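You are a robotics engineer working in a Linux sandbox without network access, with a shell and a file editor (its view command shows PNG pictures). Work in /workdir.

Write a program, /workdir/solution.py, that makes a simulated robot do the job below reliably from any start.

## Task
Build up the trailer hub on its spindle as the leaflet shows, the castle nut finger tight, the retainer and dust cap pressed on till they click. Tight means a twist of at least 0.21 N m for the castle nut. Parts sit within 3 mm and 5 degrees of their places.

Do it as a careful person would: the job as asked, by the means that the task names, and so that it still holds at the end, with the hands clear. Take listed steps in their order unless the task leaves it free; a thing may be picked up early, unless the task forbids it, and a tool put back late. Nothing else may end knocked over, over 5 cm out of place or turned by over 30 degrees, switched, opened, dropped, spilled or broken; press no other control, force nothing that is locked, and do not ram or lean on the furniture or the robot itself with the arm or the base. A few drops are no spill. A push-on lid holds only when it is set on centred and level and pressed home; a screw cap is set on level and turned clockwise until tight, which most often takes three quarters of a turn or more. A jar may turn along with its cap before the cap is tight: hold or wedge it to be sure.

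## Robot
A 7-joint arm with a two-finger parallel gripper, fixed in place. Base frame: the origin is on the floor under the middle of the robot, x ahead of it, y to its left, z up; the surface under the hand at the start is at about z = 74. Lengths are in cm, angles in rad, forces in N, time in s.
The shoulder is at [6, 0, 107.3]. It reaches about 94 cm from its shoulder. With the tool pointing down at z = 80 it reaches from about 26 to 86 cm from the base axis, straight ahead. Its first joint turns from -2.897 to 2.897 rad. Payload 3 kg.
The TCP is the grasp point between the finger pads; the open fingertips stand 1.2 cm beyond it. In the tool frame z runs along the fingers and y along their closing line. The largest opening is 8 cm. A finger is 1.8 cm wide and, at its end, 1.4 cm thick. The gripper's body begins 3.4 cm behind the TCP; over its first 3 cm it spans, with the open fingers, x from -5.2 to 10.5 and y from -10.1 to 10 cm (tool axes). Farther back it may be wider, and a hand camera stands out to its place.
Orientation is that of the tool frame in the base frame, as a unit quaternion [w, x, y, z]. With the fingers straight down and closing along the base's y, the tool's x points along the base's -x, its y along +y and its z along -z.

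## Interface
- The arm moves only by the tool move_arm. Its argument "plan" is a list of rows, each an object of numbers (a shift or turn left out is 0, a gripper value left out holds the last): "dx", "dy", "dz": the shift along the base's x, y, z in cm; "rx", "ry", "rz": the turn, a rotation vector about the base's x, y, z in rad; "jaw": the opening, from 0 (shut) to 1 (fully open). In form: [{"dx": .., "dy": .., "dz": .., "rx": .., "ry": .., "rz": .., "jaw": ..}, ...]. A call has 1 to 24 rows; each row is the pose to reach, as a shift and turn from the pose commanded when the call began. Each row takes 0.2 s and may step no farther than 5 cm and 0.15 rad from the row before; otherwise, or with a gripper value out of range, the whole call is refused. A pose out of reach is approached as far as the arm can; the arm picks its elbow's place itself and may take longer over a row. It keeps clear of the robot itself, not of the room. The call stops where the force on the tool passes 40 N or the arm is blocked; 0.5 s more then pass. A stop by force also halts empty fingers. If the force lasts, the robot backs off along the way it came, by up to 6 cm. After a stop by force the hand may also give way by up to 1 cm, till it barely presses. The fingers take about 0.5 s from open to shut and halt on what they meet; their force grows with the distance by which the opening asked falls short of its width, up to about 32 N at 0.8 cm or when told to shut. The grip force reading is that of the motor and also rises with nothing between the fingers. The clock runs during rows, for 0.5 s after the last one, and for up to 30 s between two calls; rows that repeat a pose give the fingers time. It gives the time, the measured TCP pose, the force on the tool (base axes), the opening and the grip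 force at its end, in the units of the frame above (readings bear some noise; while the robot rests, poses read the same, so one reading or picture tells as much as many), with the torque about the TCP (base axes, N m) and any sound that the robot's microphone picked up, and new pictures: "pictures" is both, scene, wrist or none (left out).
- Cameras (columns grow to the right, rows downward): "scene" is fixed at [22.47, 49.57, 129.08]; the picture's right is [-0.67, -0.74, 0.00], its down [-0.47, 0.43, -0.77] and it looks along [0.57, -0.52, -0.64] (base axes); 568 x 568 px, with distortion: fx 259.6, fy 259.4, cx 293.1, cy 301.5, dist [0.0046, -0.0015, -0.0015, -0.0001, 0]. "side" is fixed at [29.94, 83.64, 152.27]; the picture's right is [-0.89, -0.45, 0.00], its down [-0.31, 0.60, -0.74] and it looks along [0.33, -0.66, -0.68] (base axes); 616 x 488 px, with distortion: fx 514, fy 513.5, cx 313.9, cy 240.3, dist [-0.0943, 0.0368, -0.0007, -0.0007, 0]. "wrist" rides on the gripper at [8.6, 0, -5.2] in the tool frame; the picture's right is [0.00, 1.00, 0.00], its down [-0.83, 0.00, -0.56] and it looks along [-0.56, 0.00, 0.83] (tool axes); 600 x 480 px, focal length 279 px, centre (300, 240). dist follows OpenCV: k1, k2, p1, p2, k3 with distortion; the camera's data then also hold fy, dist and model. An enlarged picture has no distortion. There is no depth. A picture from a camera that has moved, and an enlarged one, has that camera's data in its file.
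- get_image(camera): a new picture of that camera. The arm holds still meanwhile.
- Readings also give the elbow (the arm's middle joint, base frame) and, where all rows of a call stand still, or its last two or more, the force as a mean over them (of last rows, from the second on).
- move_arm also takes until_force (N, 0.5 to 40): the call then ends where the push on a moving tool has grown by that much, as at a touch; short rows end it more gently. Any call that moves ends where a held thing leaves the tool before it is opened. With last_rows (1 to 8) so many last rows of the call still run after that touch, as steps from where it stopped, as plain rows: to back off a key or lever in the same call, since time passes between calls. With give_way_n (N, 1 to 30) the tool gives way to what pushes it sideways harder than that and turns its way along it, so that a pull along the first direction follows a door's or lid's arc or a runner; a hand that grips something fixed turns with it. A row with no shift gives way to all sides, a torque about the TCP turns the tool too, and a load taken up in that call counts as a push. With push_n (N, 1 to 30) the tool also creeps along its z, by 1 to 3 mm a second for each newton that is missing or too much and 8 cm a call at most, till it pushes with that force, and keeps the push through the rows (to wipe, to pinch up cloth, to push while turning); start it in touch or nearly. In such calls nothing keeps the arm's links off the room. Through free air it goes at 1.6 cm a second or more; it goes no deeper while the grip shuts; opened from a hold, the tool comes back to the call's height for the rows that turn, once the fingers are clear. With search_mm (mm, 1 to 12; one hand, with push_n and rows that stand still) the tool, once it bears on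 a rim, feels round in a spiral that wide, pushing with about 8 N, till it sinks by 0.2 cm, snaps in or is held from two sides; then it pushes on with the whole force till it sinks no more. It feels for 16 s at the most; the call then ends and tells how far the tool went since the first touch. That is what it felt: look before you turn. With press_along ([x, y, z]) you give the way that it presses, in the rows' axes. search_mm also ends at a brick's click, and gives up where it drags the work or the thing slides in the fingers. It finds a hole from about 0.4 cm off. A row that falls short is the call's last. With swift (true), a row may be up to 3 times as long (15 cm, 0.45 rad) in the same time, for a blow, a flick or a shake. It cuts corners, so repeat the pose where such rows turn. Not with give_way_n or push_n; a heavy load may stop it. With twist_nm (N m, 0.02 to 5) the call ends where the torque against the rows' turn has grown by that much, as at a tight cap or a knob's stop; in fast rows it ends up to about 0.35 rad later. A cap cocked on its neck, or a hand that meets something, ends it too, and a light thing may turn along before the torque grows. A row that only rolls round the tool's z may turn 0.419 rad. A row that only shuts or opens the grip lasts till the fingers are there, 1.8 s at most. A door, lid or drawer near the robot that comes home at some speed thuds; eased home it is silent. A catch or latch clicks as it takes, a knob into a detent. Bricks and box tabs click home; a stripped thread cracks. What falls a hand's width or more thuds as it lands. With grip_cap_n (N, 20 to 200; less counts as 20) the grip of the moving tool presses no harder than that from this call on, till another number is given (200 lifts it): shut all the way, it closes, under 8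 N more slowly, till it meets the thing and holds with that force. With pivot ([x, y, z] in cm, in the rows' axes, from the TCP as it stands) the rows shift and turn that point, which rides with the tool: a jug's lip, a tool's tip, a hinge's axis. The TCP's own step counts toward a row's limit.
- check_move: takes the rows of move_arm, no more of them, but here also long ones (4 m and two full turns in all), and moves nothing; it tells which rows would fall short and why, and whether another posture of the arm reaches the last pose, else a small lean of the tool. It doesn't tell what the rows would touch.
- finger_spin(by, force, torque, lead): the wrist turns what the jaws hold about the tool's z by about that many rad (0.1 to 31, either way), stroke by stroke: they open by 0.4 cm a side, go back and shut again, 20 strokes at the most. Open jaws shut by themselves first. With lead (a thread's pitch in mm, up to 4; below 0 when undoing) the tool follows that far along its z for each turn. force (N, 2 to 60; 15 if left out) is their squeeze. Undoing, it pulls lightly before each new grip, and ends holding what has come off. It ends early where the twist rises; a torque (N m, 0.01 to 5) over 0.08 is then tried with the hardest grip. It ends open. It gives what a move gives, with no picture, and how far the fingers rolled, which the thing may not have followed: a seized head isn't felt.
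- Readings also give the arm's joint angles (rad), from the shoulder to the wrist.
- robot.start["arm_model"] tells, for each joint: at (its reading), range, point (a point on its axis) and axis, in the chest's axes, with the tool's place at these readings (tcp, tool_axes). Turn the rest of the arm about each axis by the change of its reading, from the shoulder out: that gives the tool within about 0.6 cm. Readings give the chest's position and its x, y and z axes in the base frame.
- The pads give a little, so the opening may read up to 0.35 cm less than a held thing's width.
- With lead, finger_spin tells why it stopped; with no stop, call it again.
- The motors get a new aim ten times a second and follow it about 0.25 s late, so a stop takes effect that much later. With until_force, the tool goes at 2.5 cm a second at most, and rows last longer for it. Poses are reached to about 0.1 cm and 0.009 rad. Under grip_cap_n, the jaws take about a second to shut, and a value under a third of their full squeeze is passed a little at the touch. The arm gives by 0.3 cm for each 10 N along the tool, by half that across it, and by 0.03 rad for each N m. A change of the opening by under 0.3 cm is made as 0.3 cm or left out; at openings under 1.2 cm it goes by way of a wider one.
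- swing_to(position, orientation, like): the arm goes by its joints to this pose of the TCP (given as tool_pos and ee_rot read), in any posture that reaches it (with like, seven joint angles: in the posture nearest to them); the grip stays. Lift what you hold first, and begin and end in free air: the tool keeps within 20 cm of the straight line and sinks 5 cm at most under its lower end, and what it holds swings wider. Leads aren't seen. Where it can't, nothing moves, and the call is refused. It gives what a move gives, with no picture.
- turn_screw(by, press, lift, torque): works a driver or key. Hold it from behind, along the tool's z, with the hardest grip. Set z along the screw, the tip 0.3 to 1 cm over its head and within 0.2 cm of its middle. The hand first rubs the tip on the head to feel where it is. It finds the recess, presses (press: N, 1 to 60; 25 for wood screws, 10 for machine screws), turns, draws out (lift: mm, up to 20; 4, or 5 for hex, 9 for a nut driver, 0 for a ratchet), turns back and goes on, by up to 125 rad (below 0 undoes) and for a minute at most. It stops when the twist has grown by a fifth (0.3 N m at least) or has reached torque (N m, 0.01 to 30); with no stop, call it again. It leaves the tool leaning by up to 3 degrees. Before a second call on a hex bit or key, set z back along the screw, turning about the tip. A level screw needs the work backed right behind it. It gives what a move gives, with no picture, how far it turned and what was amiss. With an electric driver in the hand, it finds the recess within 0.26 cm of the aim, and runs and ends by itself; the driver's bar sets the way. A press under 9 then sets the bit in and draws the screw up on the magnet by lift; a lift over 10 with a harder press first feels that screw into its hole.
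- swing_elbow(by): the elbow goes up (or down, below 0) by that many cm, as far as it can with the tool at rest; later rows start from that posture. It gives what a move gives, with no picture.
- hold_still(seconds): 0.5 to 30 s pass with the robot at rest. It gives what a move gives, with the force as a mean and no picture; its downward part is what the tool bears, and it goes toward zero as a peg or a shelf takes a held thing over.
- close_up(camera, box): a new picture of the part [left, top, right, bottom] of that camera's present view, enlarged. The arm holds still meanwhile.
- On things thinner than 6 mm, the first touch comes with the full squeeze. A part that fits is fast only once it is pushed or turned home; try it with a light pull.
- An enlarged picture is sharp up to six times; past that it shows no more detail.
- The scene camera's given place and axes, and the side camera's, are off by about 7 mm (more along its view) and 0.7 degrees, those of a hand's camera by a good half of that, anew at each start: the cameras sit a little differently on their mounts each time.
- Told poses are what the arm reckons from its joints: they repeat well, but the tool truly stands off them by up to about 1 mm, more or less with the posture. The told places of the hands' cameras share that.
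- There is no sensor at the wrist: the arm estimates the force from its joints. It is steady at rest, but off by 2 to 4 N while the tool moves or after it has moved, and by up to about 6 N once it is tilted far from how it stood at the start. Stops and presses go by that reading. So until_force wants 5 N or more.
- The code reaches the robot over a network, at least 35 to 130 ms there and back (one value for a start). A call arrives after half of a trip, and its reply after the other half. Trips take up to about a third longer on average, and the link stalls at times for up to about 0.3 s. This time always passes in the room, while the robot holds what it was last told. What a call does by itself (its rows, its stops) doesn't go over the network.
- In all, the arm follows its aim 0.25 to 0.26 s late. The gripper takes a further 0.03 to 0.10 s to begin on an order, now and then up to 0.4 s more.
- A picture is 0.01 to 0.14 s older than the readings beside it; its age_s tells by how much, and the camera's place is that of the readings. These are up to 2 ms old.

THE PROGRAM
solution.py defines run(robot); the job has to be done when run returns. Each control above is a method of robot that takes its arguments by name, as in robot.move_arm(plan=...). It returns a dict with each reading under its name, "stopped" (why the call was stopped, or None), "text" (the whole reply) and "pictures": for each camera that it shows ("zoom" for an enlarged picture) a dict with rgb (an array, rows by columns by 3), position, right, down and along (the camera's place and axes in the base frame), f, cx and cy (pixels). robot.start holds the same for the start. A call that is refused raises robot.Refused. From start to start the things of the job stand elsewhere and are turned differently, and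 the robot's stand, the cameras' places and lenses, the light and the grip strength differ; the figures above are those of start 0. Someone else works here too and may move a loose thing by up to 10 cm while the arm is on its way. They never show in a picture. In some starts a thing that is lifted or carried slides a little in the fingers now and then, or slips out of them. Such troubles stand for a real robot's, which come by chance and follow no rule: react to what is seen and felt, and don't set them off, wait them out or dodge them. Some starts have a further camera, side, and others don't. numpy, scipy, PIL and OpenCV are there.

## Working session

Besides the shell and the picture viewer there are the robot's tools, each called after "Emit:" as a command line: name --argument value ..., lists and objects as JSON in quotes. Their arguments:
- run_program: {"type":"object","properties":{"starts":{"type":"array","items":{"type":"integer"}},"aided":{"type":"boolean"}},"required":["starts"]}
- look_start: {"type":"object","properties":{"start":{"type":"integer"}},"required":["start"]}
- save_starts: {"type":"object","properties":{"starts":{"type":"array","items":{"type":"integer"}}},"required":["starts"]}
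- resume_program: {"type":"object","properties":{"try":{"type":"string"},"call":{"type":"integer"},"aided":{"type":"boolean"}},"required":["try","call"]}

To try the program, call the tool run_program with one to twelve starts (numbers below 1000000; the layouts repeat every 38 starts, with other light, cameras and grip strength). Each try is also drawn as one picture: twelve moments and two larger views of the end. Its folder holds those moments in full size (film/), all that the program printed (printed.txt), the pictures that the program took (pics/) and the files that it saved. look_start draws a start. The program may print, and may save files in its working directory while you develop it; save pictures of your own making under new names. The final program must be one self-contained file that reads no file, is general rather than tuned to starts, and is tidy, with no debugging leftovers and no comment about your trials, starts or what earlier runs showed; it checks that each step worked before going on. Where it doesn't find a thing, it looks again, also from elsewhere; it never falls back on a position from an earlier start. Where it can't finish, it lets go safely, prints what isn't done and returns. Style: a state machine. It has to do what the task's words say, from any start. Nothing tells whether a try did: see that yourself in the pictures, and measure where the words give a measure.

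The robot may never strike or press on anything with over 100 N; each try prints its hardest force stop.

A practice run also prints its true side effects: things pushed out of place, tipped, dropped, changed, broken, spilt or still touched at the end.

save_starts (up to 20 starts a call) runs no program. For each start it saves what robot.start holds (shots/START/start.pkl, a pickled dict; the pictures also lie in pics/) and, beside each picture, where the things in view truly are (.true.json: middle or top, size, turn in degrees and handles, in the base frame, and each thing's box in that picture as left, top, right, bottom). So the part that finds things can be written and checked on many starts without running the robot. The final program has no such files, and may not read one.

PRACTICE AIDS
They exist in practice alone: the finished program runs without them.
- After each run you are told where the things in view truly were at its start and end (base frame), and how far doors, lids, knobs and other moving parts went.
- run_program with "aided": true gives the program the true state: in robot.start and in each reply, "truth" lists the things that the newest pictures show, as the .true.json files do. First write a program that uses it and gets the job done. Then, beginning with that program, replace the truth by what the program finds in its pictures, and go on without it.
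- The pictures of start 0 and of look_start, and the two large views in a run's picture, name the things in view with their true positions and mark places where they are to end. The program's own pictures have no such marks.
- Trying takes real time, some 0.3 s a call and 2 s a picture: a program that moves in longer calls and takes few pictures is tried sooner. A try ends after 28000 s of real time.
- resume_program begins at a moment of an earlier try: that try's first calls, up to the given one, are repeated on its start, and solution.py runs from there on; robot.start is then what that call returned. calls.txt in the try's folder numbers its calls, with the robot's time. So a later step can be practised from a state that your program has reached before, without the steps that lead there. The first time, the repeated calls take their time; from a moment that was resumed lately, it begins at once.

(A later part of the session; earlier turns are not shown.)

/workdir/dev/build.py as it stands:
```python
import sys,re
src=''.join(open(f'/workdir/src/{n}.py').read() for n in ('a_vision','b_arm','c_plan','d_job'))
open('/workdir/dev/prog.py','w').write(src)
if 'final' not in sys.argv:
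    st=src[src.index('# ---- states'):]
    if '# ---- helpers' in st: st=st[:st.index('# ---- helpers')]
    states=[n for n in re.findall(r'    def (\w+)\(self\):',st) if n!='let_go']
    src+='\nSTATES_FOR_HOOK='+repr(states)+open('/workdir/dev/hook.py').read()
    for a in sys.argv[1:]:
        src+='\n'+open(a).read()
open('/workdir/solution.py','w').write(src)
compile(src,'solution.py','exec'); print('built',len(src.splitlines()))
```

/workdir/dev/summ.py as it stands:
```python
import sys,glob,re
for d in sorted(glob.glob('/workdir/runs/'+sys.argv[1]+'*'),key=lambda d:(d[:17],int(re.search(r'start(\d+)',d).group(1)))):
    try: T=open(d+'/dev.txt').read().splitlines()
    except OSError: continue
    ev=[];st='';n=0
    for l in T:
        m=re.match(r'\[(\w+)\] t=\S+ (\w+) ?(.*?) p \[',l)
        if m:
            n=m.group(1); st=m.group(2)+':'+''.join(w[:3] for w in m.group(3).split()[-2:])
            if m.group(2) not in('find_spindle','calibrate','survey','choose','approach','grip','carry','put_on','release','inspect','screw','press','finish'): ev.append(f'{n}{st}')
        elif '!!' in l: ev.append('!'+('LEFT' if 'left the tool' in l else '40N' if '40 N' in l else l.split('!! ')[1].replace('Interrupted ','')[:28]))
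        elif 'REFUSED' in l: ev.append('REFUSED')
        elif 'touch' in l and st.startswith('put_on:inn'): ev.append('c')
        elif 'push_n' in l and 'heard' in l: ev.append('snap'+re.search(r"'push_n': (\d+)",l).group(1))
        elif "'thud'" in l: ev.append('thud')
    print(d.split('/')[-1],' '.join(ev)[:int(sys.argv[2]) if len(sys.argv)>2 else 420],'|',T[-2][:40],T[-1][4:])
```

Emit:
run_program --starts '[170,171,190,191,192,193,194,195,196,197,198,199]'

```text
start 170: the program ran to its end; ended at 522 s after 268 calls; force stops 0; side effects: none; picture: runs/095_start170/film.png
truly, at the start (base frame, cm): grease seal middle [54.3, -1.5, 74.4], turned -167.0 degrees; taper bearing middle [59.0, 29.6, 74.7], turned 52.0 degrees; wheel hub middle [76.6, 20.8, 78.0], turned -166.0 degrees; taper bearing middle [42.2, -15.9, 74.8], turned 53.0 degrees; spindle washer middle [44.7, -31.8, 75.7], turned 76.0 degrees; castle nut middle [67.3, 1.2, 74.9], turned 101.0 degrees; nut retainer middle [77.1, -16.4, 74.5], turned 8.0 degrees; dust cap middle [64.7, -36.4, 75.6], turned -134.0 degrees; washer rest middle [44.7, -31.8, 74.8], turned -14.0 degrees
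truly, at the end (base frame, cm): grease seal middle [63.0, -10.0, 78.2], turned 177.0 degrees; taper bearing middle [63.0, -10.0, 79.5], turned 17.0 degrees; wheel hub middle [63.0, -10.0, 82.4], turned 171.0 degrees; taper bearing middle [63.0, -10.0, 85.0], turned 68.0 degrees; spindle washer middle [63.0, -10.0, 85.9], turned 82.0 degrees; castle nut middle [63.0, -10.0, 86.9], turned -113.0 degrees; nut retainer middle [63.0, -10.0, 88.0], turned 8.0 degrees; dust cap middle [63.0, -10.0, 87.5], turned -112.0 degrees; leaflet middle [93.8, -18.4, 87.3], turned -91.0 degrees
The hub is built up.
END t 521.5 calls 268 pictures 69 cpu 54

start 171: the program ran to its end; ended at 647 s after 306 calls; force stops 0; side effects: none; picture: runs/095_start171/film.png
truly, at the start (base frame, cm): grease seal middle [68.0, 38.6, 74.4], turned 10.0 degrees; taper bearing middle [59.1, 20.1, 74.7], turned 85.0 degrees; wheel hub middle [72.4, 18.3, 78.0], turned -57.0 degrees; taper bearing middle [67.1, -14.6, 74.8], turned 104.0 degrees; spindle washer middle [58.3, -24.3, 75.7], turned 94.0 degrees; castle nut middle [55.7, 7.7, 74.9], turned -90.0 degrees; nut retainer middle [68.4, -38.4, 74.5], turned -141.0 degrees; dust cap middle [75.7, 0.5, 75.6], turned 152.0 degrees; washer rest middle [58.3, -24.3, 74.8], turned 4.0 degrees
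truly, at the end (base frame, cm): grease seal middle [63.0, 0.0, 78.2], turned -2.0 degrees; taper bearing middle [63.0, 0.0, 79.5], turned 90.0 degrees; wheel hub middle [63.1, 0.0, 82.4], turned -90.0 degrees; taper bearing middle [63.0, 0.0, 85.0], turned 12.0 degrees; spindle washer middle [63.0, 0.0, 85.9], turned 92.0 degrees; castle nut middle [63.0, 0.0, 86.9], turned -43.0 degrees; nut retainer middle [63.0, 0.0, 88.0], turned -108.0 degrees; dust cap middle [63.1, 0.0, 87.4], turned -163.0 degrees; leaflet middle [94.3, 1.6, 87.3], turned -89.0 degrees; washer rest middle [58.3, -24.3, 74.8], turned 4.0 degrees
The hub is built up.
END t 646.7 calls 306 pictures 80 cpu 109

start 190: the program ran to its end; ended at 843 s after 421 calls; force stops 1, the hardest at 43 N; side effects: none; picture: runs/095_start190/film.png
truly, at the start (base frame, cm): grease seal middle [65.9, 40.1, 74.4], turned -76.0 degrees; taper bearing middle [54.8, 38.3, 74.7], turned -135.0 degrees; wheel hub middle [78.3, 21.4, 78.0], turned 174.0 degrees; taper bearing middle [53.0, 20.4, 74.8], turned 64.0 degrees; spindle washer middle [68.8, 8.3, 75.7], turned 73.0 degrees; castle nut middle [72.1, 47.2, 74.9], turned 79.0 degrees; nut retainer middle [51.6, 10.5, 74.5], turned 12.0 degrees; dust cap middle [79.3, 34.3, 75.6], turned 13.0 degrees
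truly, at the end (base frame, cm): grease seal middle [68.0, 25.0, 78.2], turned -102.0 degrees; taper bearing middle [68.0, 25.0, 79.5], turned -112.0 degrees; wheel hub middle [68.0, 25.0, 82.4], turned 23.0 degrees; taper bearing middle [68.0, 25.0, 85.0], turned 63.0 degrees; spindle washer middle [67.9, 25.0, 85.9], turned 112.0 degrees; castle nut middle [68.0, 25.0, 86.9], turned 5.0 degrees; nut retainer middle [68.0, 25.0, 88.0], turned 13.0 degrees; dust cap middle [68.0, 25.0, 87.4], turned -170.0 degrees; washer rest middle [68.8, 8.3, 74.8], turned -17.0 degrees; leaflet middle [100.6, 30.0, 87.3], turned -90.0 degrees
The hub is built up.
END t 842.9 calls 421 pictures 107 cpu 158

start 191: the program ran to its end; ended at 495 s after 236 calls; force stops 0; side effects: none; picture: runs/095_start191/film.png
truly, at the start (base frame, cm): grease seal middle [69.4, 35.9, 74.4], turned 91.0 degrees; taper bearing middle [60.6, 42.9, 74.7], turned -8.0 degrees; wheel hub middle [75.8, 15.2, 78.0], turned 92.0 degrees; taper bearing middle [59.8, 5.9, 74.8], turned 68.0 degrees; spindle washer middle [61.0, -11.3, 75.7], turned 106.0 degrees; castle nut middle [44.8, -8.5, 74.9], turned 111.0 degrees; nut retainer middle [69.5, -5.3, 74.5], turned -105.0 degrees; dust cap middle [48.8, 25.2, 75.6], turned 141.0 degrees
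truly, at the end (base frame, cm): grease seal middle [63.0, 20.0, 78.2], turned 75.0 degrees; taper bearing middle [63.0, 20.0, 79.5], turned -22.0 degrees; wheel hub middle [63.0, 20.1, 82.4], turned -160.0 degrees; taper bearing middle [63.0, 20.0, 85.0], turned 28.0 degrees; spindle washer middle [63.0, 20.0, 85.9], turned 124.0 degrees; castle nut middle [63.0, 20.0, 86.9], turned 158.0 degrees; nut retainer middle [63.0, 20.0, 88.0], turned -84.0 degrees; dust cap middle [63.0, 20.1, 87.4], turned 144.0 degrees; leaflet middle [94.9, 25.5, 87.3], turned -86.0 degrees
The hub is built up.
END t 494.8 calls 236 pictures 62 cpu 46

start 192: the program ran to its end; ended at 515 s after 257 calls; force stops 0; side effects: none; picture: runs/095_start192/film.png
truly, at the start (base frame, cm): grease seal middle [55.1, 32.2, 74.4], turned 101.0 degrees; taper bearing middle [62.5, 47.6, 74.7], turned -86.0 degrees; wheel hub middle [76.5, 46.9, 78.0], turned -140.0 degrees; taper bearing middle [70.5, 10.1, 74.8], turned 80.0 degrees; spindle washer middle [52.8, 9.9, 75.7], turned 76.0 degrees; castle nut middle [85.8, 24.8, 74.9], turned 39.0 degrees; nut retainer middle [83.3, 14.3, 74.5], turned -83.0 degrees; dust cap middle [58.4, 40.2, 75.6], turned 18.0 degrees; washer rest middle [52.8, 9.9, 74.8], turned -14.0 degrees
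truly, at the end (base frame, cm): grease seal middle [68.0, 30.0, 78.2], turned 96.0 degrees; taper bearing middle [68.0, 30.0, 79.5], turned -89.0 degrees; wheel hub middle [67.9, 30.0, 82.4], turned -156.0 degrees; taper bearing middle [68.0, 30.0, 85.0], turned 85.0 degrees; spindle washer middle [68.0, 30.0, 85.9], turned 116.0 degrees; castle nut middle [68.0, 30.0, 86.9], turned 65.0 degrees; nut retainer middle [68.0, 30.0, 88.0], turned -69.0 degrees; dust cap middle [67.9, 30.0, 87.4], turned 66.0 degrees; leaflet middle [99.6, 31.5, 87.3], turned -90.0 degrees; washer rest middle [52.8, 9.9, 74.8], turned -14.0 degrees
The hub is built up.
END t 515.1 calls 257 pictures 65 cpu 53

start 193: the program ran to its end; ended at 613 s after 308 calls; force stops 0; side effects: none; picture: runs/095_start193/film.png
truly, at the start (base frame, cm): grease seal middle [26.3, 52.5, 74.4], turned 145.0 degrees; taper bearing middle [45.5, 38.4, 74.7], turned -41.0 degrees; wheel hub middle [42.9, 67.7, 78.0], turned 139.0 degrees; taper bearing middle [61.6, 29.0, 74.8], turned 113.0 degrees; spindle washer middle [78.9, 23.4, 75.7], turned 103.0 degrees; castle nut middle [80.2, 47.1, 74.9], turned -51.0 degrees; nut retainer middle [53.2, 33.1, 74.5], turned -17.0 degrees; dust cap middle [70.0, 35.1, 75.6], turned -154.0 degrees
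truly, at the end (base frame, cm): grease seal middle [58.7, 44.5, 78.2], turned 88.0 degrees; taper bearing middle [58.7, 44.5, 79.5], turned -45.0 degrees; wheel hub middle [58.7, 44.6, 82.4], turned 131.0 degrees; taper bearing middle [58.7, 44.5, 85.0], turned 92.0 degrees; spindle washer middle [58.6, 44.5, 85.9], turned 133.0 degrees; castle nut middle [58.7, 44.5, 86.9], turned -177.0 degrees; nut retainer middle [58.7, 44.5, 88.0], turned -39.0 degrees; dust cap middle [58.7, 44.6, 87.4], turned -143.0 degrees; leaflet middle [82.2, 67.3, 87.3], turned -44.0 degrees
The hub is built up.
END t 612.7 calls 308 pictures 78 cpu 55

start 194: the program ran to its end; ended at 732 s after 326 calls; force stops 0; side effects: none; picture: runs/095_start194/film.png
truly, at the start (base frame, cm): grease seal middle [66.5, 63.1, 74.4], turned 159.0 degrees; taper bearing middle [45.8, 48.9, 74.7], turned 113.0 degrees; wheel hub middle [71.3, 42.7, 78.0], turned 101.0 degrees; taper bearing middle [64.2, 8.1, 74.8], turned 107.0 degrees; spindle washer middle [50.3, 5.1, 75.7], turned 119.0 degrees; castle nut middle [74.9, 15.3, 74.9], turned 175.0 degrees; nut retainer middle [76.6, 6.0, 74.5], turned 111.0 degrees; dust cap middle [54.8, 16.0, 75.6], turned 9.0 degrees
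truly, at the end (base frame, cm): grease seal middle [68.0, 25.0, 78.2], turned -35.0 degrees; taper bearing middle [68.0, 25.0, 79.5], turned 90.0 degrees; wheel hub middle [68.0, 25.0, 82.4], turned 112.0 degrees; taper bearing middle [68.0, 25.0, 85.0], turned 90.0 degrees; spindle washer middle [68.0, 25.0, 85.9], turned 109.0 degrees; castle nut middle [68.0, 25.0, 86.9], turned -76.0 degrees; nut retainer middle [68.0, 25.0, 88.0], turned 128.0 degrees; dust cap middle [68.0, 25.0, 87.4], turned 13.0 degrees; leaflet middle [94.1, 30.2, 87.3], turned -81.0 degrees; washer rest middle [50.3, 5.1, 74.8], turned 29.0 degrees
The hub is built up.
END t 731.8 calls 326 pictures 81 cpu 74

start 195: the program ran to its end; ended at 553 s after 276 calls; force stops 0; side effects: none; picture: runs/095_start195/film.png
truly, at the start (base frame, cm): grease seal middle [57.5, 43.0, 74.4], turned -35.0 degrees; taper bearing middle [74.3, 48.7, 74.7], turned 77.0 degrees; wheel hub middle [72.7, 35.6, 78.0], turned 163.0 degrees; taper bearing middle [47.2, 4.4, 74.8], turned 101.0 degrees; spindle washer middle [56.7, -8.6, 75.7], turned 71.0 degrees; castle nut middle [60.9, -19.3, 74.9], turned 131.0 degrees; nut retainer middle [80.3, 10.0, 74.5], turned 47.0 degrees; dust cap middle [48.6, 19.0, 75.6], turned -47.0 degrees
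truly, at the end (base frame, cm): grease seal middle [63.0, 20.0, 78.2], turned -33.0 degrees; taper bearing middle [63.0, 20.0, 79.5], turned 23.0 degrees; wheel hub middle [63.0, 20.0, 82.4], turned 110.0 degrees; taper bearing middle [63.0, 20.0, 85.0], turned 118.0 degrees; spindle washer middle [63.0, 20.0, 85.9], turned 106.0 degrees; castle nut middle [63.0, 20.0, 86.9], turned 158.0 degrees; nut retainer middle [63.0, 20.0, 88.0], turned 73.0 degrees; dust cap middle [63.0, 20.0, 87.4], turned -53.0 degrees; leaflet middle [95.4, 11.1, 87.3], turned -87.0 degrees
The hub is built up.
END t 552.5 calls 276 pictures 70 cpu 52

start 196: the program ran to its end; ended at 492 s after 245 calls; force stops 0; side effects: none; picture: runs/095_start196/film.png
truly, at the start (base frame, cm): grease seal middle [51.2, 0.3, 74.4], turned -120.0 degrees; taper bearing middle [47.9, 11.6, 74.7], turned 131.0 degrees; wheel hub middle [72.1, 15.4, 78.0], turned -30.0 degrees; taper bearing middle [58.3, -12.4, 74.8], turned 113.0 degrees; spindle washer middle [69.0, -21.1, 75.7], turned 89.0 degrees; castle nut middle [47.1, -34.0, 74.9], turned 157.0 degrees; nut retainer middle [76.3, -3.0, 74.5], turned 161.0 degrees; dust cap middle [43.5, -9.2, 75.6], turned 177.0 degrees
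truly, at the end (base frame, cm): grease seal middle [63.0, 0.0, 78.2], turned -121.0 degrees; taper bearing middle [63.0, 0.0, 79.5], turned 113.0 degrees; wheel hub middle [63.1, 0.0, 82.4], turned 0.0 degrees; taper bearing middle [63.0, 0.0, 85.0], turned 54.0 degrees; spindle washer middle [63.0, 0.0, 85.9], turned 91.0 degrees; castle nut middle [63.0, 0.0, 86.9], turned -162.0 degrees; nut retainer middle [63.0, 0.0, 88.0], turned 134.0 degrees; dust cap middle [63.1, 0.0, 87.4], turned -162.0 degrees; washer rest middle [69.0, -21.1, 74.8], turned -1.0 degrees; leaflet middle [94.1, -7.6, 87.3], turned -93.0 degrees
The hub is built up.
END t 492.4 calls 245 pictures 64 cpu 56

start 197: the program ran to its end; ended at 525 s after 253 calls; force stops 0; side effects: none; picture: runs/095_start197/film.png
truly, at the start (base frame, cm): grease seal middle [78.2, 26.1, 74.4], turned -131.0 degrees; taper bearing middle [53.8, 26.1, 74.7], turned 103.0 degrees; wheel hub middle [68.1, 54.1, 78.0], turned 124.0 degrees; taper bearing middle [74.8, 16.8, 74.8], turned 113.0 degrees; spindle washer middle [60.8, 0.5, 75.7], turned 100.0 degrees; castle nut middle [63.9, 12.8, 74.9], turned 110.0 degrees; nut retainer middle [51.3, 11.0, 74.5], turned -78.0 degrees; dust cap middle [71.0, 6.3, 75.6], turned 71.0 degrees; washer rest middle [60.8, 0.5, 74.8], turned 10.0 degrees
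truly, at the end (base frame, cm): grease seal middle [68.0, 30.0, 78.2], turned 81.0 degrees; taper bearing middle [68.0, 30.0, 79.5], turned 113.0 degrees; wheel hub middle [68.0, 30.0, 82.4], turned 115.0 degrees; taper bearing middle [68.0, 30.0, 85.0], turned 40.0 degrees; spindle washer middle [68.0, 30.0, 85.9], turned 119.0 degrees; castle nut middle [68.0, 30.0, 86.9], turned 43.0 degrees; nut retainer middle [68.0, 30.0, 88.0], turned -66.0 degrees; dust cap middle [68.0, 30.0, 87.4], turned 91.0 degrees; leaflet middle [97.5, 24.9, 87.3], turned -89.0 degrees
The hub is built up.
END t 525.0 calls 253 pictures 67 cpu 52

start 198: the program ran to its end; ended at 449 s after 218 calls; force stops 0; side effects: none; picture: runs/095_start198/film.png
truly, at the start (base frame, cm): grease seal middle [52.7, 11.4, 74.4], turned -64.0 degrees; taper bearing middle [55.0, 28.3, 74.7], turned 18.0 degrees; wheel hub middle [70.4, 41.4, 78.0], turned -16.0 degrees; taper bearing middle [52.9, -3.3, 74.8], turned 120.0 degrees; spindle washer middle [57.0, -21.9, 75.7], turned 120.0 degrees; castle nut middle [61.1, -4.2, 74.9], turned 19.0 degrees; nut retainer middle [69.3, -26.5, 74.5], turned -132.0 degrees; dust cap middle [70.0, -10.8, 75.6], turned 87.0 degrees; washer rest middle [57.0, -21.9, 74.8], turned 30.0 degrees
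truly, at the end (base frame, cm): grease seal middle [63.0, 10.0, 78.2], turned -52.0 degrees; taper bearing middle [63.0, 10.0, 79.5], turned 0.0 degrees; wheel hub middle [63.1, 10.0, 82.4], turned -86.0 degrees; taper bearing middle [63.0, 10.0, 85.0], turned 98.0 degrees; spindle washer middle [63.0, 10.0, 85.9], turned 96.0 degrees; castle nut middle [63.0, 10.0, 86.9], turned -125.0 degrees; nut retainer middle [63.0, 10.0, 88.0], turned -96.0 degrees; dust cap middle [63.1, 10.0, 87.4], turned 106.0 degrees; leaflet middle [92.3, 0.3, 87.3], turned -90.0 degrees
The hub is built up.
END t 448.8 calls 218 pictures 58 cpu 44

start 199: the program ran to its end; ended at 725 s after 328 calls; force stops 0; side effects: none; picture: runs/095_start199/film.png
truly, at the start (base frame, cm): grease seal middle [74.2, 26.7, 74.4], turned 87.0 degrees; taper bearing middle [48.6, 57.9, 74.7], turned -169.0 degrees; wheel hub middle [70.1, 47.0, 78.0], turned -163.0 degrees; taper bearing middle [53.9, 15.1, 74.8], turned 56.0 degrees; spindle washer middle [51.2, 4.9, 75.7], turned 75.0 degrees; castle nut middle [75.5, 19.5, 74.9], turned -138.0 degrees; nut retainer middle [39.4, 20.1, 74.5], turned -133.0 degrees; dust cap middle [63.0, 16.7, 75.6], turned 153.0 degrees; washer rest middle [51.2, 4.9, 74.8], turned -15.0 degrees
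truly, at the end (base frame, cm): grease seal middle [63.0, 30.0, 78.2], turned -20.0 degrees; taper bearing middle [63.0, 30.0, 79.5], turned 160.0 degrees; wheel hub middle [63.0, 30.1, 82.4], turned -153.0 degrees; taper bearing middle [63.0, 30.1, 85.0], turned 44.0 degrees; spindle washer middle [62.9, 30.0, 85.9], turned 118.0 degrees; castle nut middle [63.0, 30.0, 86.9], turned 16.0 degrees; nut retainer middle [63.0, 30.0, 88.0], turned -17.0 degrees; dust cap middle [63.0, 30.1, 87.5], turned 105.0 degrees; leaflet middle [94.9, 36.2, 87.3], turned -94.0 degrees; washer rest middle [51.2, 4.9, 74.8], turned -15.0 degrees
The hub is built up.
END t 725.1 calls 328 pictures 87 cpu 165
```

```bash
cd /workdir && python dev/summ.py 095 420; grep -n -B8 'passed its limit' runs/095_start190/dev.txt | cut -c1-200; sed -n '/^# ---- looking/,/def sight_held/p' src/d_job.py | head -5; sed -n '/def fit_near/,/def sight_held/p' src/d_job.py; sed -n '/def survey/,/def choose/p' src/d_job.py
```

```text
095_start170 !the part isn't there 33recover:gresea 94set_down:casnut 116set_down:nutret snap20 snap30 | The hub is built up. t 521.5 calls 268 pictures 69 cpu 54
095_start171 c 85set_down:casnut 107set_down:duscap thud !LEFT 129recover:whehub thud !LEFT 145recover:whehub 156tip_up:whehub snap20 snap20 | The hub is built up. t 646.7 calls 306 pictures 80 cpu 109
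095_start190 thud !LEFT 62recover:innbea thud !LEFT 80recover:innbea 119set_down:spiwas !LEFT 189recover:spiwas 226set_down:casnut thud !LEFT 248recover:casnut !LEFT 267recover:casnut 286set_down:casnut 317set_down:casnut !LEFT 339recover:casnut snap30 snap30 | The hub is built up. t 842.9 calls 421 pictures 107 cpu 158
095_start191 c thud !LEFT 157recover:casnut snap30 snap20 | The hub is built up. t 494.8 calls 236 pictures 62 cpu 46
095_start192 83set_down:casnut 104set_down:whehub snap20 snap20 | The hub is built up. t 515.1 calls 257 pictures 65 cpu 53
095_start193 c 85set_down:duscap 106set_down:casnut !LEFT 196recover:casnut thud !LEFT 212recover:casnut !LEFT 227recover:casnut snap20 snap30 | The hub is built up. t 612.7 calls 308 pictures 78 cpu 55
095_start194 38set_down:gresea c c 112set_down:casnut 193take_off:spiwas 200set_down:spiwas snap30 snap20 | The hub is built up. t 731.8 calls 326 pictures 81 cpu 74
095_start195 64set_down:whehub 85set_down:innbea snap30 !the part isn't there 246recover:duscap snap30 | The hub is built up. t 552.5 calls 276 pictures 70 cpu 52
095_start196 83set_down:nutret snap30 snap20 | The hub is built up. t 492.4 calls 245 pictures 64 cpu 56
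095_start197 !the part isn't there 58recover:innbea c 102set_down:whehub snap20 snap20 | The hub is built up. t 525.0 calls 253 pictures 67 cpu 52
095_start198 c snap30 snap30 | The hub is built up. t 448.8 calls 218 pictures 58 cpu 44
095_start199 c thud !LEFT 87recover:whehub 99tip_up:whehub !LEFT 214recover:nutret !LEFT 230recover:nutret 246set_down:nutret thud !LEFT 248recover:nutret 265set_down:nutret snap20 snap30 | The hub is built up. t 725.1 calls 328 pictures 87 cpu 165
185-    fit[77] NUT [64.86 48.44 74.44] tilt 0.0 m 0.59 
186-    fallen[77] NUT [64.85 48.43 75.75] tilt 180.0 m 0.98 
187-    grasp roll -0.01 tilt 0.42 shift [0.   0.   0.37] cost 24.4 direct False
188-[280] t=460.1 grip castle nut p [64.85 48.39 82.17] op 4.88
189-    fit[78] NUT [64.86 48.41 75.74] tilt 180.0 m 0.98 
190-      284 move_arm {'until_force': 6} p [64.8, 48.42, 75.59] F [0.1, -1.3, 2.6] op 4.88 {"row 6: touch; the commanded pose now lies on the row's line, as far 
191-[286] t=479.5 set_down castle nut p [64.89 48.42 77.55] op 2.83 held [-0.05 -0.   -0.14] [0.41 0.   0.91]
192-      290 move_arm {'until_force': 6} p [48.43, 34.94, 76.0] F [1.9, -1.1, -1.4] op 2.83 {"row 14: touch; the commanded pose now lies on the row's line, as far
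193:      291 move_arm {'push_n': 18, 'press_along': [0, 0, -1]} p [48.95, 35.33, 75.72] F [0.7, -1.4, -1.7] op 2.86 {'row 6: the force on the tool passed its limit at 43 N (the readings 
    def fit_near(self, view, part, poses, reach):
        """The loose part's pose, within that level distance of one of these poses, which are alike in tilt."""
        slack = 0.05 * (np.sin(poses[0].tilt) > 0.01)
        ways = freedom(0.3, 0.3, 0.08 + 2 * slack, slack, slack, 0.1 if part.shape.period else slack)
        shifts = level_grid(reach, max(0.1, reach / 25))
        return locate(view, part.shape, poses, shifts, ways, self.hiders(), blur=2.5, starts=2)

    def fit_resting(self, view, part, point, reach, tilts):
        """The loose part's pose, if its bulk shows near that point and it rests at one of these tilts."""
        shape, sight, fits = part.shape, view.camera()[0] - point, []
        for support, tilt in product(self.supports(part, point), tilts):
            poses = poses_at_tilt(shape, at_height(point, support + shape.depth(tilt)), tilt)
            for pose in poses:
                offset = pose.place(shape.bulk) - point
                pose.foot += sight * offset[2] / sight[2] - offset
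            fits.append(self.fit_near(view, part, poses, reach))
        pose = best_of(fits)
        if on_rest(part, pose):
            pose.axes = turn(rail_yaw(view, pose) * UP)
        return pose

    def sight_loose(self, parts, guess, reach, fallen=True):
        """Which of these parts lies near the guess, and how: (part, pose). It may have fallen over."""
        shape = parts[0].shape
        view, point = self.eye.close(shape, guess, reach + (3.5 if shape is WASHER else 1.0)), guess.place(shape.bulk)
        best = best_sighting([(part, self.fit_resting(view, part, point, reach, [0.0])) for part in parts])
        reach += 2.0 if shape is HUB else 0.5
        for kind, least_hint in enumerate((0.0, 0.25) if fallen else ()):
            if least_hint <= best[1].match < SURE_MATCH:
                other = best_sighting([(part, self.fit_resting(view, part, point, reach, part.shape.tilts[kind]))
                                       for part in parts])
                best = other if other[1].match > best[1].match + 0.1 else best
        return best

    def believes(self, part, pose):
        """Whether the sighting is good enough. Where one has misled before, it has to be better."""
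        among_edges = any(level_distance(pose.foot, other.foot) < 11 for other in (self.spindle, self.hub) if other)
        if among_edges and self.eye.sees_edge_on(pose):
            return False
        return pose.match > GOOD_MATCH + 0.07 * sum(part.lies_alike(pose, other) for other in self.unconfirmed)

    def update_places(self, chart):
        """Checks the places of the loose parts against a wide picture, and looks closer at what is new.
        Gives the places that have the colours of a missing part, but didn't show its shape."""
        def taken(foot):
            return any(level_distance(foot, self.places[part].foot) < part.shape.radius + 1 for part in seen)

        ahead, aside, _ = np.moveaxis(self.leaflet.local(chart.grid), -1, 0)
        room = np.minimum(np.maximum(-ahead, np.abs(aside) - 28), level_distance(chart.grid, self.spindle.foot) - 2.6)
        candidates = {look: chart.places(look, room) for look in LOOKS if look in [p.look for p in self.todo]}
        seen = {part for part in self.todo if part in self.places
                and any(level_distance(foot, self.places[part].foot) < 1.2 for _, foot in candidates[part.look])}
        for fallen, look in product((False, True), candidates):
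            for score, foot in candidates[look]:
                unseen = [part for part in self.todo if part.look == look and part not in seen]
                if not unseen or (fallen or score < 0.5) and all(part in self.places for part in unseen):
                    break
                if taken(foot):
                    continue
                guess = Pose(foot + UP * (REST_HEIGHT if look == "washer" else 0))
                part, pose = self.sight_loose(unseen, guess, 2.0 if look == "hub" else 1.2, fallen)
                if part in self.places and level_distance(pose.foot, self.places[part].foot) > 3:
                    for twin in set(unseen) - set(self.places):    # the bearings differ only by which end is up
                        part, pose = twin, pose.overturned(part.shape)
                if self.believes(part, pose):
                    self.places[part] = pose
                    seen.add(part)
        return [foot for part in self.missing for score, foot in candidates[part.look]
                if score > 0.4 and not taken(foot)]

    def look_from(self, viewpoint):
        self.go_to_viewpoint(viewpoint)
        chart = BenchMap(self.eye.wide())
        if viewpoint == HOME:
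            self.chart, self.leaflet = chart, self.leaflet or self.sight_leaflet(chart)
        return self.update_places(chart)

    def visit_hiding_places(self, part):
        """Goes to the plate, the hub and the leaflet's foot in turn, and yields the spots to look at there."""
        rings = [(self.spindle.foot, (5, 9))] + ([(self.hub.foot + FLANGE_HEIGHT * UP, (5,))] if self.hub else [])
        for (centre, radii), roll in product(rings, (0.0, 2.6)) if part is not WHEEL_HUB else ():
            self.arm.travel(at_height(centre, CLEAR_HEIGHT + 6), tool_axes(bearing(centre) + roll), CLEAR_HEIGHT)
            yield [centre + radius * heading(angle) for radius in radii
                   for angle in np.linspace(0, 2 * np.pi, radius + 4, endpoint=False)]
        self.go_to_viewpoint(OVERHEAD)
        yield self.leaflet.place(lattice((ACROSS, 24, max(part.shape.radius, 3))) + 0.6 * part.shape.radius * ALONG)

    def sight_held(self):
    def survey(self):
        """Looks over the bench, from further places as long as a part is missing."""
        for viewpoint in VIEWPOINTS:
            hints = self.look_from(viewpoint)
            if hints:                    # once more, from where the likeliest place shows well
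                facing = self.spindle.local(hints[0])[:2] - [14, 0]
                self.look_from(tuple(0.75 * facing + 0.25 * np.array(viewpoint)))
            if not self.missing:
                return self.choose
        return self.hunt

    def hunt(self):
        """Looks for a missing part where its colours don't give it away."""
        part = self.part = self.missing[0]
        self.count_try()
        self.lost.add(part)
        if self.sight_fitted(part):
            return self.inspect
        for spots in self.visit_hiding_places(part):
            poses = [self.sight_loose([part], Pose(spot), 1.8)[1] for spot in spots]
            poses = [pose for pose in poses if self.believes(part, pose)]
            if poses:
                self.places[part] = best_of(poses)
                break
        if self.todo[0] not in self.places:
            raise GiveUp(f"the {self.todo[0].name} wasn't found")
        return self.choose

    def choose(self):
```

```bash
cd /workdir && grep -n -B14 -A6 'take_off' runs/095_start194/dev.txt | cut -c1-190; python dev/build.py final; awk 'length>120' solution.py; grep -n -i 'start [0-9]\|trial\|debug\|truth\|open(\|TODO\b' solution.py | grep -v 'todo'; python -m pyflakes solution.py 2>&1 | head; grep -n 'print(' solution.py
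```

```text
101-[169] t=277.2 approach spindle washer p [ 43.98  25.02 109.99] op 6.7
102-    fit[48] WASHER [50.19  5.05 75.63] tilt 0.0 m 0.90 
103-    grasp roll 0.38 tilt -0.00 shift [0.  0.  0.8] cost 0.1 direct True
104-[173] t=282.0 grip spindle washer p [50.18  5.14 83.58] op 5.8
105-    fit[49] WASHER [50.18  4.99 75.65] tilt 0.0 m 0.98 
106-[179] t=291.9 carry spindle washer p [50.13  4.99 78.61] op 3.67 held [-0.02  0.    0.97] [-0. -0. -1.]
107-    fit[50] WASHER [67.97 25.01 91.07] tilt 0.4 m 0.95 
108-[182] t=295.7 put_on spindle washer p [67.98 25.04 92.06] op 3.67 held [ 0.01 -0.02  0.99] [ 0.    0.01 -1.  ]
109-[184] t=300.4 release spindle washer p [68.03 25.   87.85] op 3.67 held [ 0.01 -0.02  0.99] [ 0.    0.01 -1.  ]
110-[186] t=302.8 inspect spindle washer p [68.02 24.99 87.84] op 6.08
111-    fit[51] WASHER [68.07 25.03 86.58] tilt 0.8 m 0.48 
112-    fit[52] WASHER [67.92 24.97 86.73] tilt 25.8 m 0.92 
113-    fit[53] WASHER [68.04 24.86 86.69] tilt 0.6 m 0.37 
114-    fit[54] WASHER [68.   24.88 86.73] tilt 26.4 m 0.94 
115:[193] t=312.0 take_off spindle washer p [68.03 25.01 94.09] op 6.08
116-[200] t=332.3 set_down spindle washer p [68.03 24.98 89.69] op 3.67 held [0.12 0.   1.03] [-0.44 -0.   -0.9 ]
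117-      204 move_arm {'until_force': 6} p [51.53, 35.2, 75.53] F [0.3, 1.5, 0.5] op 3.67 {"row 14: touch; the commanded pose now lies on the row's line, as far
118-[207] t=343.8 survey spindle washer p [50.44 34.33 78.24] op 6.08
119-    fit[56] WASHER [51.73 35.44 74.08] tilt 0.0 m 0.75 
120-[212] t=349.4 choose spindle washer p [ 43.91  25.   109.98] op 6.08
121-[212] t=349.4 approach spindle washer p [ 43.91  25.   109.98] op 6.08
built 1572
python3.13: No module named pyflakes
1509:        print("The hub is built up.")
1568:        print(f"Stopped: {reason}. Not fitted: {', '.join(part.name for part in self.todo)}.")
```

Emit:
run_program --starts '[20,21,22,23,24,25,26,27]'

```text
start 20: the program ran to its end; ended at 2176 s after 370 calls; force stops 0; side effects: none; picture: runs/096_start20/film.png
truly, at the start (base frame, cm): grease seal middle [70.9, 11.2, 74.4], turned 114.0 degrees; taper bearing middle [67.5, 51.5, 74.7], turned 140.0 degrees; wheel hub middle [74.8, 35.0, 78.0], turned 43.0 degrees; taper bearing middle [58.6, 6.7, 74.8], turned 105.0 degrees; spindle washer middle [66.0, -6.8, 75.7], turned 107.0 degrees; castle nut middle [53.1, -7.8, 74.9], turned 135.0 degrees; nut retainer middle [73.9, 1.4, 74.5], turned -93.0 degrees; dust cap middle [92.0, 4.8, 75.6], turned 86.0 degrees
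truly, at the end (base frame, cm): grease seal middle [68.0, 25.0, 78.2], turned 80.0 degrees; taper bearing middle [68.0, 25.0, 79.5], turned 112.0 degrees; wheel hub middle [68.0, 25.0, 82.4], turned -144.0 degrees; taper bearing middle [68.0, 25.0, 85.0], turned 115.0 degrees; spindle washer middle [67.9, 25.0, 85.9], turned 120.0 degrees; castle nut middle [68.0, 25.0, 86.9], turned 158.0 degrees; nut retainer middle [68.0, 25.0, 88.0], turned -73.0 degrees; dust cap middle [92.0, 4.8, 75.6], turned 86.0 degrees
Stopped: the dust cap is out of reach. Not fitted: dust cap.

start 21: the program ran to its end; ended at 585 s after 263 calls; force stops 1, the hardest at 40 N; side effects: none; picture: runs/096_start21/film.png
truly, at the start (base frame, cm): grease seal middle [42.3, 31.0, 74.4], turned 123.0 degrees; taper bearing middle [54.3, 30.7, 74.7], turned 31.0 degrees; wheel hub middle [72.5, 42.3, 78.0], turned -176.0 degrees; taper bearing middle [65.7, 2.1, 74.8], turned 72.0 degrees; spindle washer middle [61.2, -6.1, 75.7], turned 89.0 degrees; castle nut middle [54.0, 22.6, 74.9], turned -8.0 degrees; nut retainer middle [51.9, 10.7, 74.5], turned -117.0 degrees; dust cap middle [75.2, 30.3, 75.6], turned 52.0 degrees; washer rest middle [61.2, -6.1, 74.8], turned -1.0 degrees
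truly, at the end (base frame, cm): grease seal middle [63.0, 20.0, 78.2], turned 91.0 degrees; taper bearing middle [63.0, 20.0, 79.5], turned -45.0 degrees; wheel hub middle [63.1, 20.0, 82.4], turned -161.0 degrees; taper bearing middle [63.0, 20.1, 85.0], turned 19.0 degrees; spindle washer middle [63.0, 20.1, 85.9], turned 113.0 degrees; castle nut middle [63.0, 20.0, 86.9], turned 37.0 degrees; nut retainer middle [63.0, 20.0, 88.0], turned -125.0 degrees; dust cap middle [63.1, 20.0, 87.4], turned 76.0 degrees; leaflet middle [93.9, 23.9, 87.3], turned -97.0 degrees; washer rest middle [61.2, -6.1, 74.8], turned -1.0 degrees
The hub is built up.

start 22: the program ran to its end; ended at 713 s after 363 calls; force stops 0; side effects: none; picture: runs/096_start22/film.png
truly, at the start (base frame, cm): grease seal middle [59.9, 8.1, 74.4], turned 150.0 degrees; taper bearing middle [52.6, 28.3, 74.7], turned -110.0 degrees; wheel hub middle [65.3, 42.1, 78.0], turned -152.0 degrees; taper bearing middle [64.2, 0.7, 74.8], turned 73.0 degrees; spindle washer middle [67.8, -12.4, 75.7], turned 84.0 degrees; castle nut middle [47.4, -0.9, 74.9], turned -147.0 degrees; nut retainer middle [52.6, 10.5, 74.5], turned 149.0 degrees; dust cap middle [75.7, 28.5, 75.6], turned -155.0 degrees
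truly, at the end (base frame, cm): grease seal middle [68.0, 20.0, 78.2], turned 158.0 degrees; taper bearing middle [68.0, 20.0, 79.5], turned -132.0 degrees; wheel hub middle [68.0, 20.0, 82.4], turned -164.0 degrees; taper bearing middle [67.9, 20.0, 85.0], turned 111.0 degrees; spindle washer middle [68.0, 20.1, 85.9], turned 109.0 degrees; castle nut middle [68.0, 20.0, 86.9], turned -104.0 degrees; nut retainer middle [68.0, 20.0, 88.0], turned 153.0 degrees; dust cap middle [68.0, 20.0, 87.5], turned 74.0 degrees; leaflet middle [94.5, 14.4, 87.3], turned -87.0 degrees
The hub is built up.

start 23: the program ran to its end; ended at 512 s after 258 calls; force stops 0; side effects: none; picture: runs/096_start23/film.png
truly, at the start (base frame, cm): grease seal middle [49.9, 25.4, 74.4], turned 87.0 degrees; taper bearing middle [58.5, 48.8, 74.7], turned 111.0 degrees; wheel hub middle [72.8, 38.4, 78.0], turned -168.0 degrees; taper bearing middle [67.7, -1.2, 74.8], turned 60.0 degrees; spindle washer middle [49.1, -0.1, 75.7], turned 52.0 degrees; castle nut middle [49.9, 16.4, 74.9], turned 165.0 degrees; nut retainer middle [78.7, 14.8, 74.5], turned 67.0 degrees; dust cap middle [72.0, 22.3, 75.6], turned -113.0 degrees
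truly, at the end (base frame, cm): grease seal middle [63.0, 20.0, 78.2], turned 81.0 degrees; taper bearing middle [63.0, 20.0, 79.5], turned 45.0 degrees; wheel hub middle [63.1, 20.0, 82.4], turned -160.0 degrees; taper bearing middle [63.0, 20.0, 85.0], turned 84.0 degrees; spindle washer middle [63.0, 20.1, 85.9], turned 110.0 degrees; castle nut middle [63.0, 20.0, 86.9], turned 158.0 degrees; nut retainer middle [63.0, 20.0, 88.0], turned 94.0 degrees; dust cap middle [63.1, 20.0, 87.4], turned -67.0 degrees; leaflet middle [93.1, 12.1, 87.3], turned -90.0 degrees; washer rest middle [49.1, -0.1, 74.8], turned -38.0 degrees
The hub is built up.

start 24: the program ran to its end; ended at 611 s after 285 calls; force stops 0; side effects: none; picture: runs/096_start24/film.png
truly, at the start (base frame, cm): grease seal middle [30.9, 48.3, 74.4], turned 81.0 degrees; taper bearing middle [72.7, 45.6, 74.7], turned -60.0 degrees; wheel hub middle [57.9, 55.4, 78.0], turned 155.0 degrees; taper bearing middle [76.1, 21.4, 74.8], turned 108.0 degrees; spindle washer middle [66.9, 13.7, 75.7], turned 114.0 degrees; castle nut middle [58.6, 23.8, 74.9], turned -93.0 degrees; nut retainer middle [85.5, 13.1, 74.5], turned 2.0 degrees; dust cap middle [51.5, 41.1, 75.6], turned 110.0 degrees
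truly, at the end (base frame, cm): grease seal middle [65.8, 37.5, 78.2], turned 46.0 degrees; taper bearing middle [65.8, 37.5, 79.5], turned 135.0 degrees; wheel hub middle [65.7, 37.5, 82.4], turned 122.0 degrees; taper bearing middle [65.8, 37.5, 85.0], turned 121.0 degrees; spindle washer middle [65.7, 37.4, 85.9], turned 124.0 degrees; castle nut middle [65.8, 37.5, 86.9], turned -131.0 degrees; nut retainer middle [65.8, 37.5, 88.0], turned 52.0 degrees; dust cap middle [65.7, 37.5, 87.4], turned 130.0 degrees; leaflet middle [93.6, 54.9, 87.3], turned -48.0 degrees; washer rest middle [66.9, 13.7, 74.8], turned 24.0 degrees
The hub is built up.

start 25: the program ran to its end; ended at 618 s after 311 calls; force stops 0; side effects: none; picture: runs/096_start25/film.png
truly, at the start (base frame, cm): grease seal middle [37.2, 49.8, 74.4], turned 16.0 degrees; taper bearing middle [32.7, 66.1, 74.7], turned 28.0 degrees; wheel hub middle [38.6, 80.7, 78.0], turned 155.0 degrees; taper bearing middle [59.7, 38.8, 74.8], turned 98.0 degrees; spindle washer middle [70.3, 30.6, 75.7], turned 140.0 degrees; castle nut middle [43.1, 44.4, 74.9], turned -171.0 degrees; nut retainer middle [62.1, 55.0, 74.5], turned -69.0 degrees; dust cap middle [50.7, 68.1, 75.6], turned 68.0 degrees
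truly, at the end (base frame, cm): grease seal middle [51.6, 51.6, 78.2], turned 48.0 degrees; taper bearing middle [51.6, 51.6, 79.5], turned 22.0 degrees; wheel hub middle [51.6, 51.6, 82.4], turned 135.0 degrees; taper bearing middle [51.6, 51.6, 85.0], turned 45.0 degrees; spindle washer middle [51.6, 51.6, 85.9], turned 144.0 degrees; castle nut middle [51.6, 51.6, 86.9], turned -174.0 degrees; nut retainer middle [51.6, 51.6, 88.0], turned 146.0 degrees; dust cap middle [51.6, 51.6, 87.4], turned 60.0 degrees; leaflet middle [75.3, 71.5, 87.3], turned -43.0 degrees
The hub is built up.

start 26: the program ran to its end; ended at 536 s after 265 calls; force stops 0; side effects: none; picture: runs/096_start26/film.png
truly, at the start (base frame, cm): grease seal middle [71.9, 41.4, 74.4], turned -75.0 degrees; taper bearing middle [77.6, 25.8, 74.7], turned -119.0 degrees; wheel hub middle [51.4, 37.4, 78.0], turned -56.0 degrees; taper bearing middle [66.3, 11.6, 74.8], turned 92.0 degrees; spindle washer middle [43.6, 2.2, 75.7], turned 77.0 degrees; castle nut middle [49.3, 17.5, 74.9], turned 166.0 degrees; nut retainer middle [57.6, 1.6, 74.5], turned -10.0 degrees; dust cap middle [78.8, 17.6, 75.6], turned -12.0 degrees
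truly, at the end (base frame, cm): grease seal middle [63.0, 25.0, 78.2], turned -83.0 degrees; taper bearing middle [63.0, 25.0, 79.5], turned -106.0 degrees; wheel hub middle [63.0, 25.0, 82.4], turned -69.0 degrees; taper bearing middle [63.0, 25.0, 85.0], turned 21.0 degrees; spindle washer middle [63.0, 25.0, 85.9], turned 114.0 degrees; castle nut middle [63.0, 25.0, 86.9], turned 87.0 degrees; nut retainer middle [63.0, 25.0, 88.0], turned 10.0 degrees; dust cap middle [63.0, 25.0, 87.5], turned 13.0 degrees; leaflet middle [94.6, 25.2, 87.3], turned -90.0 degrees
The hub is built up.

start 27: the program ran to its end; ended at 506 s after 247 calls; force stops 0; side effects: none; picture: runs/096_start27/film.png
truly, at the start (base frame, cm): grease seal middle [77.0, 22.0, 74.4], turned 8.0 degrees; taper bearing middle [46.1, 7.5, 74.7], turned -151.0 degrees; wheel hub middle [57.2, 28.2, 78.0], turned -84.0 degrees; taper bearing middle [52.2, -1.9, 74.8], turned 80.0 degrees; spindle washer middle [54.8, -12.3, 75.7], turned 118.0 degrees; castle nut middle [75.2, 7.2, 74.9], turned -13.0 degrees; nut retainer middle [79.6, -12.0, 74.5], turned -42.0 degrees; dust cap middle [65.9, -3.1, 75.6], turned -142.0 degrees; washer rest middle [54.8, -12.3, 74.8], turned 28.0 degrees
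truly, at the end (base frame, cm): grease seal middle [63.0, 10.0, 78.2], turned 8.0 degrees; taper bearing middle [63.0, 10.0, 79.5], turned -157.0 degrees; wheel hub middle [63.0, 10.0, 82.4], turned -80.0 degrees; taper bearing middle [63.0, 10.0, 85.0], turned 32.0 degrees; spindle washer middle [63.0, 10.0, 85.9], turned 102.0 degrees; castle nut middle [63.0, 10.0, 86.9], turned -154.0 degrees; nut retainer middle [63.0, 10.0, 88.0], turned -36.0 degrees; dust cap middle [63.0, 10.0, 87.4], turned 96.0 degrees; leaflet middle [94.5, 17.3, 87.3], turned -89.0 degrees; washer rest middle [54.8, -12.3, 74.8], turned 28.0 degrees
The hub is built up.
```

View /workdir/runs/096_start20/film.png

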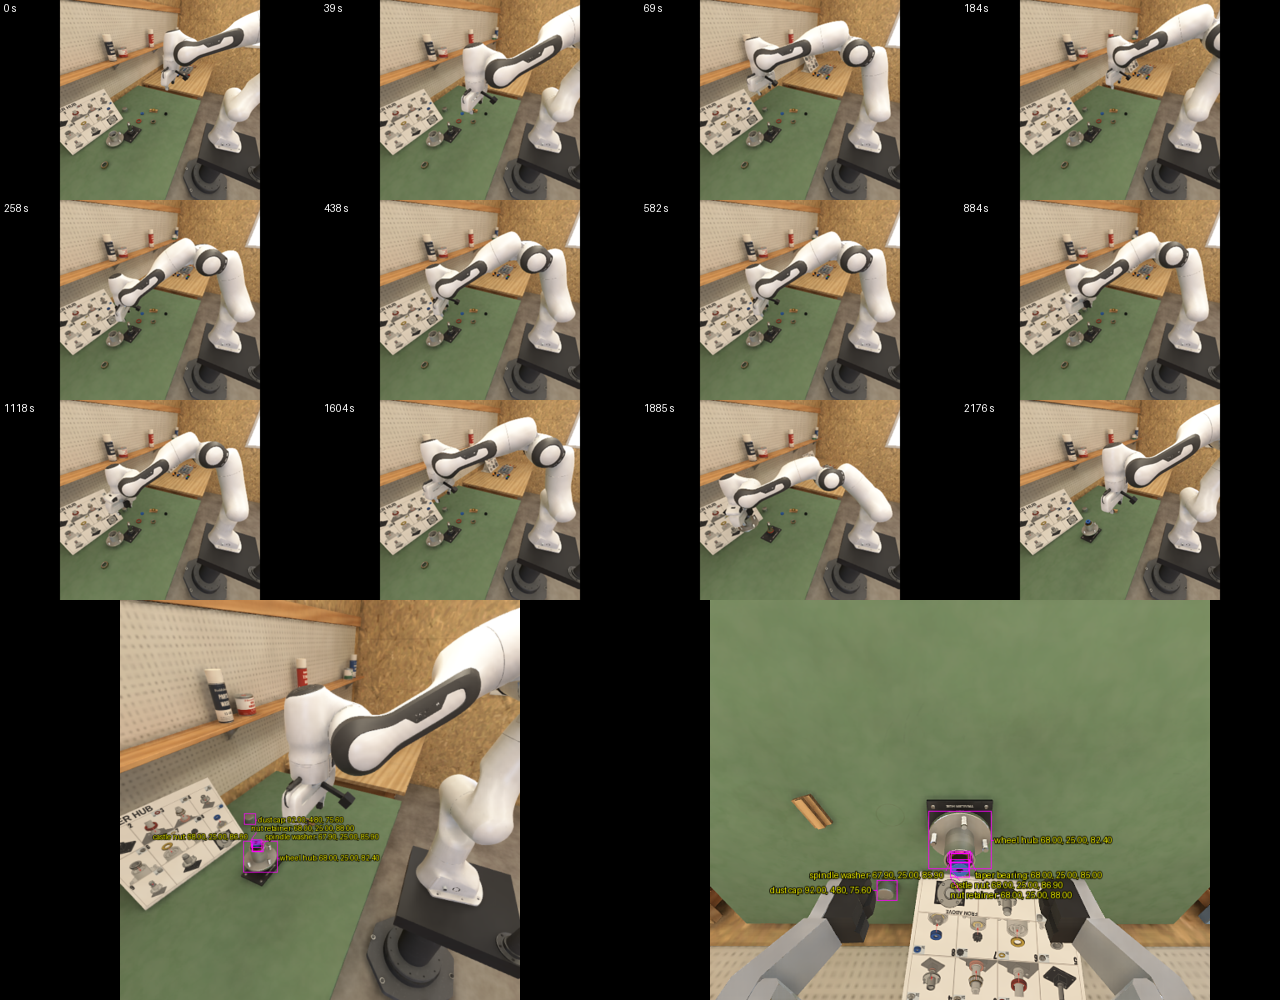

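```bash
cd /workdir && cp solution.py final_v1.py && ls runs/096_start20 runs/096_start20/pics | head -20; ls runs/096_start20/pics | wc -l; sed -n '215,370p' runs/096_start20/calls.txt | awk '{printf "%s:%s:%s ", $1,$2,substr($4,1,5)}'
```

```text
runs/096_start20:
calls.txt
film
film.png
pics
printed.txt
solution.py

runs/096_start20/pics:
000_scene.json
000_scene.png
000_side.json
000_side.png
000_wrist.json
000_wrist.png
001_wrist.json
001_wrist.png
002_wrist.json
002_wrist.png
003_zoom.json
388
215:1815.8:move_ 216:1816.8:move_ 217:1818.0:move_ 218:1819.6:move_ 219:1822.1:move_ 220:1822.2:get_i 221:1822.9:close 222:1823.2:close 223:1825.0:move_ 224:1828.1:move_ 225:1830.4:move_ 226:1830.5:close 227:1833.8:move_ 228:1833.9:close 229:1835.0:move_ 230:1837.2:move_ 231:1838.7:move_ 232:1839.8:move_ 233:1841.4:move_ 234:1844.0:move_ 235:1844.0:close 236:1846.5:move_ 237:1850.1:move_ 238:1850.1:close 239:1852.2:move_ 240:1855.2:move_ 241:1856.2:move_ 242:1857.1:move_ 243:1858.3:move_ 244:1859.7:move_ 245:1859.8:close 246:1862.4:move_ 247:1862.5:get_i 248:1863.0:close 249:1865.5:move_ 250:1870.1:move_ 251:1871.9:move_ 252:1873.3:move_ 253:1873.3:close 254:1877.5:move_ 255:1877.5:close 256:1878.6:move_ 257:1880.5:move_ 258:1882.0:move_ 259:1883.2:move_ 260:1884.8:move_ 261:1889.4:move_ 262:1891.1:move_ 263:1891.2:close 264:1893.7:move_ 265:1898.2:move_ 266:1902.8:move_ 267:1904.0:move_ 268:1904.8:move_ 269:1905.6:move_ 270:1906.8:move_ 271:1907.9:move_ 272:1908.0:close 273:1911.8:move_ 274:1913.1:swing 275:1913.2:get_i 276:1915.0:move_ 277:1917.3:move_ 278:1918.9:move_ 279:1918.9:close 280:1922.2:move_ 281:1922.2:close 282:1923.2:move_ 283:1925.2:move_ 284:1926.7:move_ 285:1927.9:move_ 286:1929.5:move_ 287:1931.4:move_ 288:1931.5:close 289:1934.1:move_ 290:1936.5:move_ 291:1937.4:move_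 292:1938.2:move_ 293:1939.2:move_ 294:1940.4:move_ 295:1940.4:close 296:1943.1:move_ 297:1943.1:get_i 298:1944.6:move_ 299:1948.1:move_ 300:1950.5:move_ 301:1950.5:close 302:1954.6:move_ 303:1954.6:close 304:1955.7:move_ 305:1957.7:move_ 306:1959.2:move_ 307:1960.1:move_ 308:1961.7:move_ 309:1964.3:move_ 310:1964.3:close 311:1967.0:move_ 312:1968.8:move_ 313:1970.2:move_ 314:1971.1:move_ 315:1972.1:move_ 316:1973.3:move_ 317:1973.3:close 318:1976.0:move_ 319:1976.0:get_i 320:1977.7:move_ 321:1980.4:move_ 322:1982.0:move_ 323:1982.0:close 324:1985.5:move_ 325:1985.6:close 326:1986.6:move_ 327:1988.6:move_ 328:1989.6:move_ 329:1990.6:move_ 330:1992.1:move_ 331:1994.9:move_ 332:1995.0:close 333:1997.4:move_ 334:1999.3:move_ 335:2061.2:finge 336:2127.4:finge 337:2128.4:move_ 338:2129.2:move_ 339:2130.2:move_ 340:2132.3:move_ 341:2132.4:close 342:2135.4:move_ 343:2135.4:get_i 344:2136.9:move_ 345:2140.5:move_ 346:2142.9:move_ 347:2142.9:close 348:2146.3:move_ 349:2146.4:close 350:2147.5:move_ 351:2149.3:move_ 352:2150.7:move_ 353:2151.7:move_ 354:2153.3:move_ 355:2155.5:move_ 356:2155.5:close 357:2158.1:move_ 358:2159.8:move_ 359:2162.0:move_ 360:2164.2:move_ 361:2166.3:move_ 362:2167.1:move_ 363:2168.1:move_ 364:2169.1:move_ 365:2170.2:move_ 366:2170.3:close 367:2173.1:move_ 368:2173.1:get_i 369:2174.4:move_ 370:2175.8:move_ 
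```

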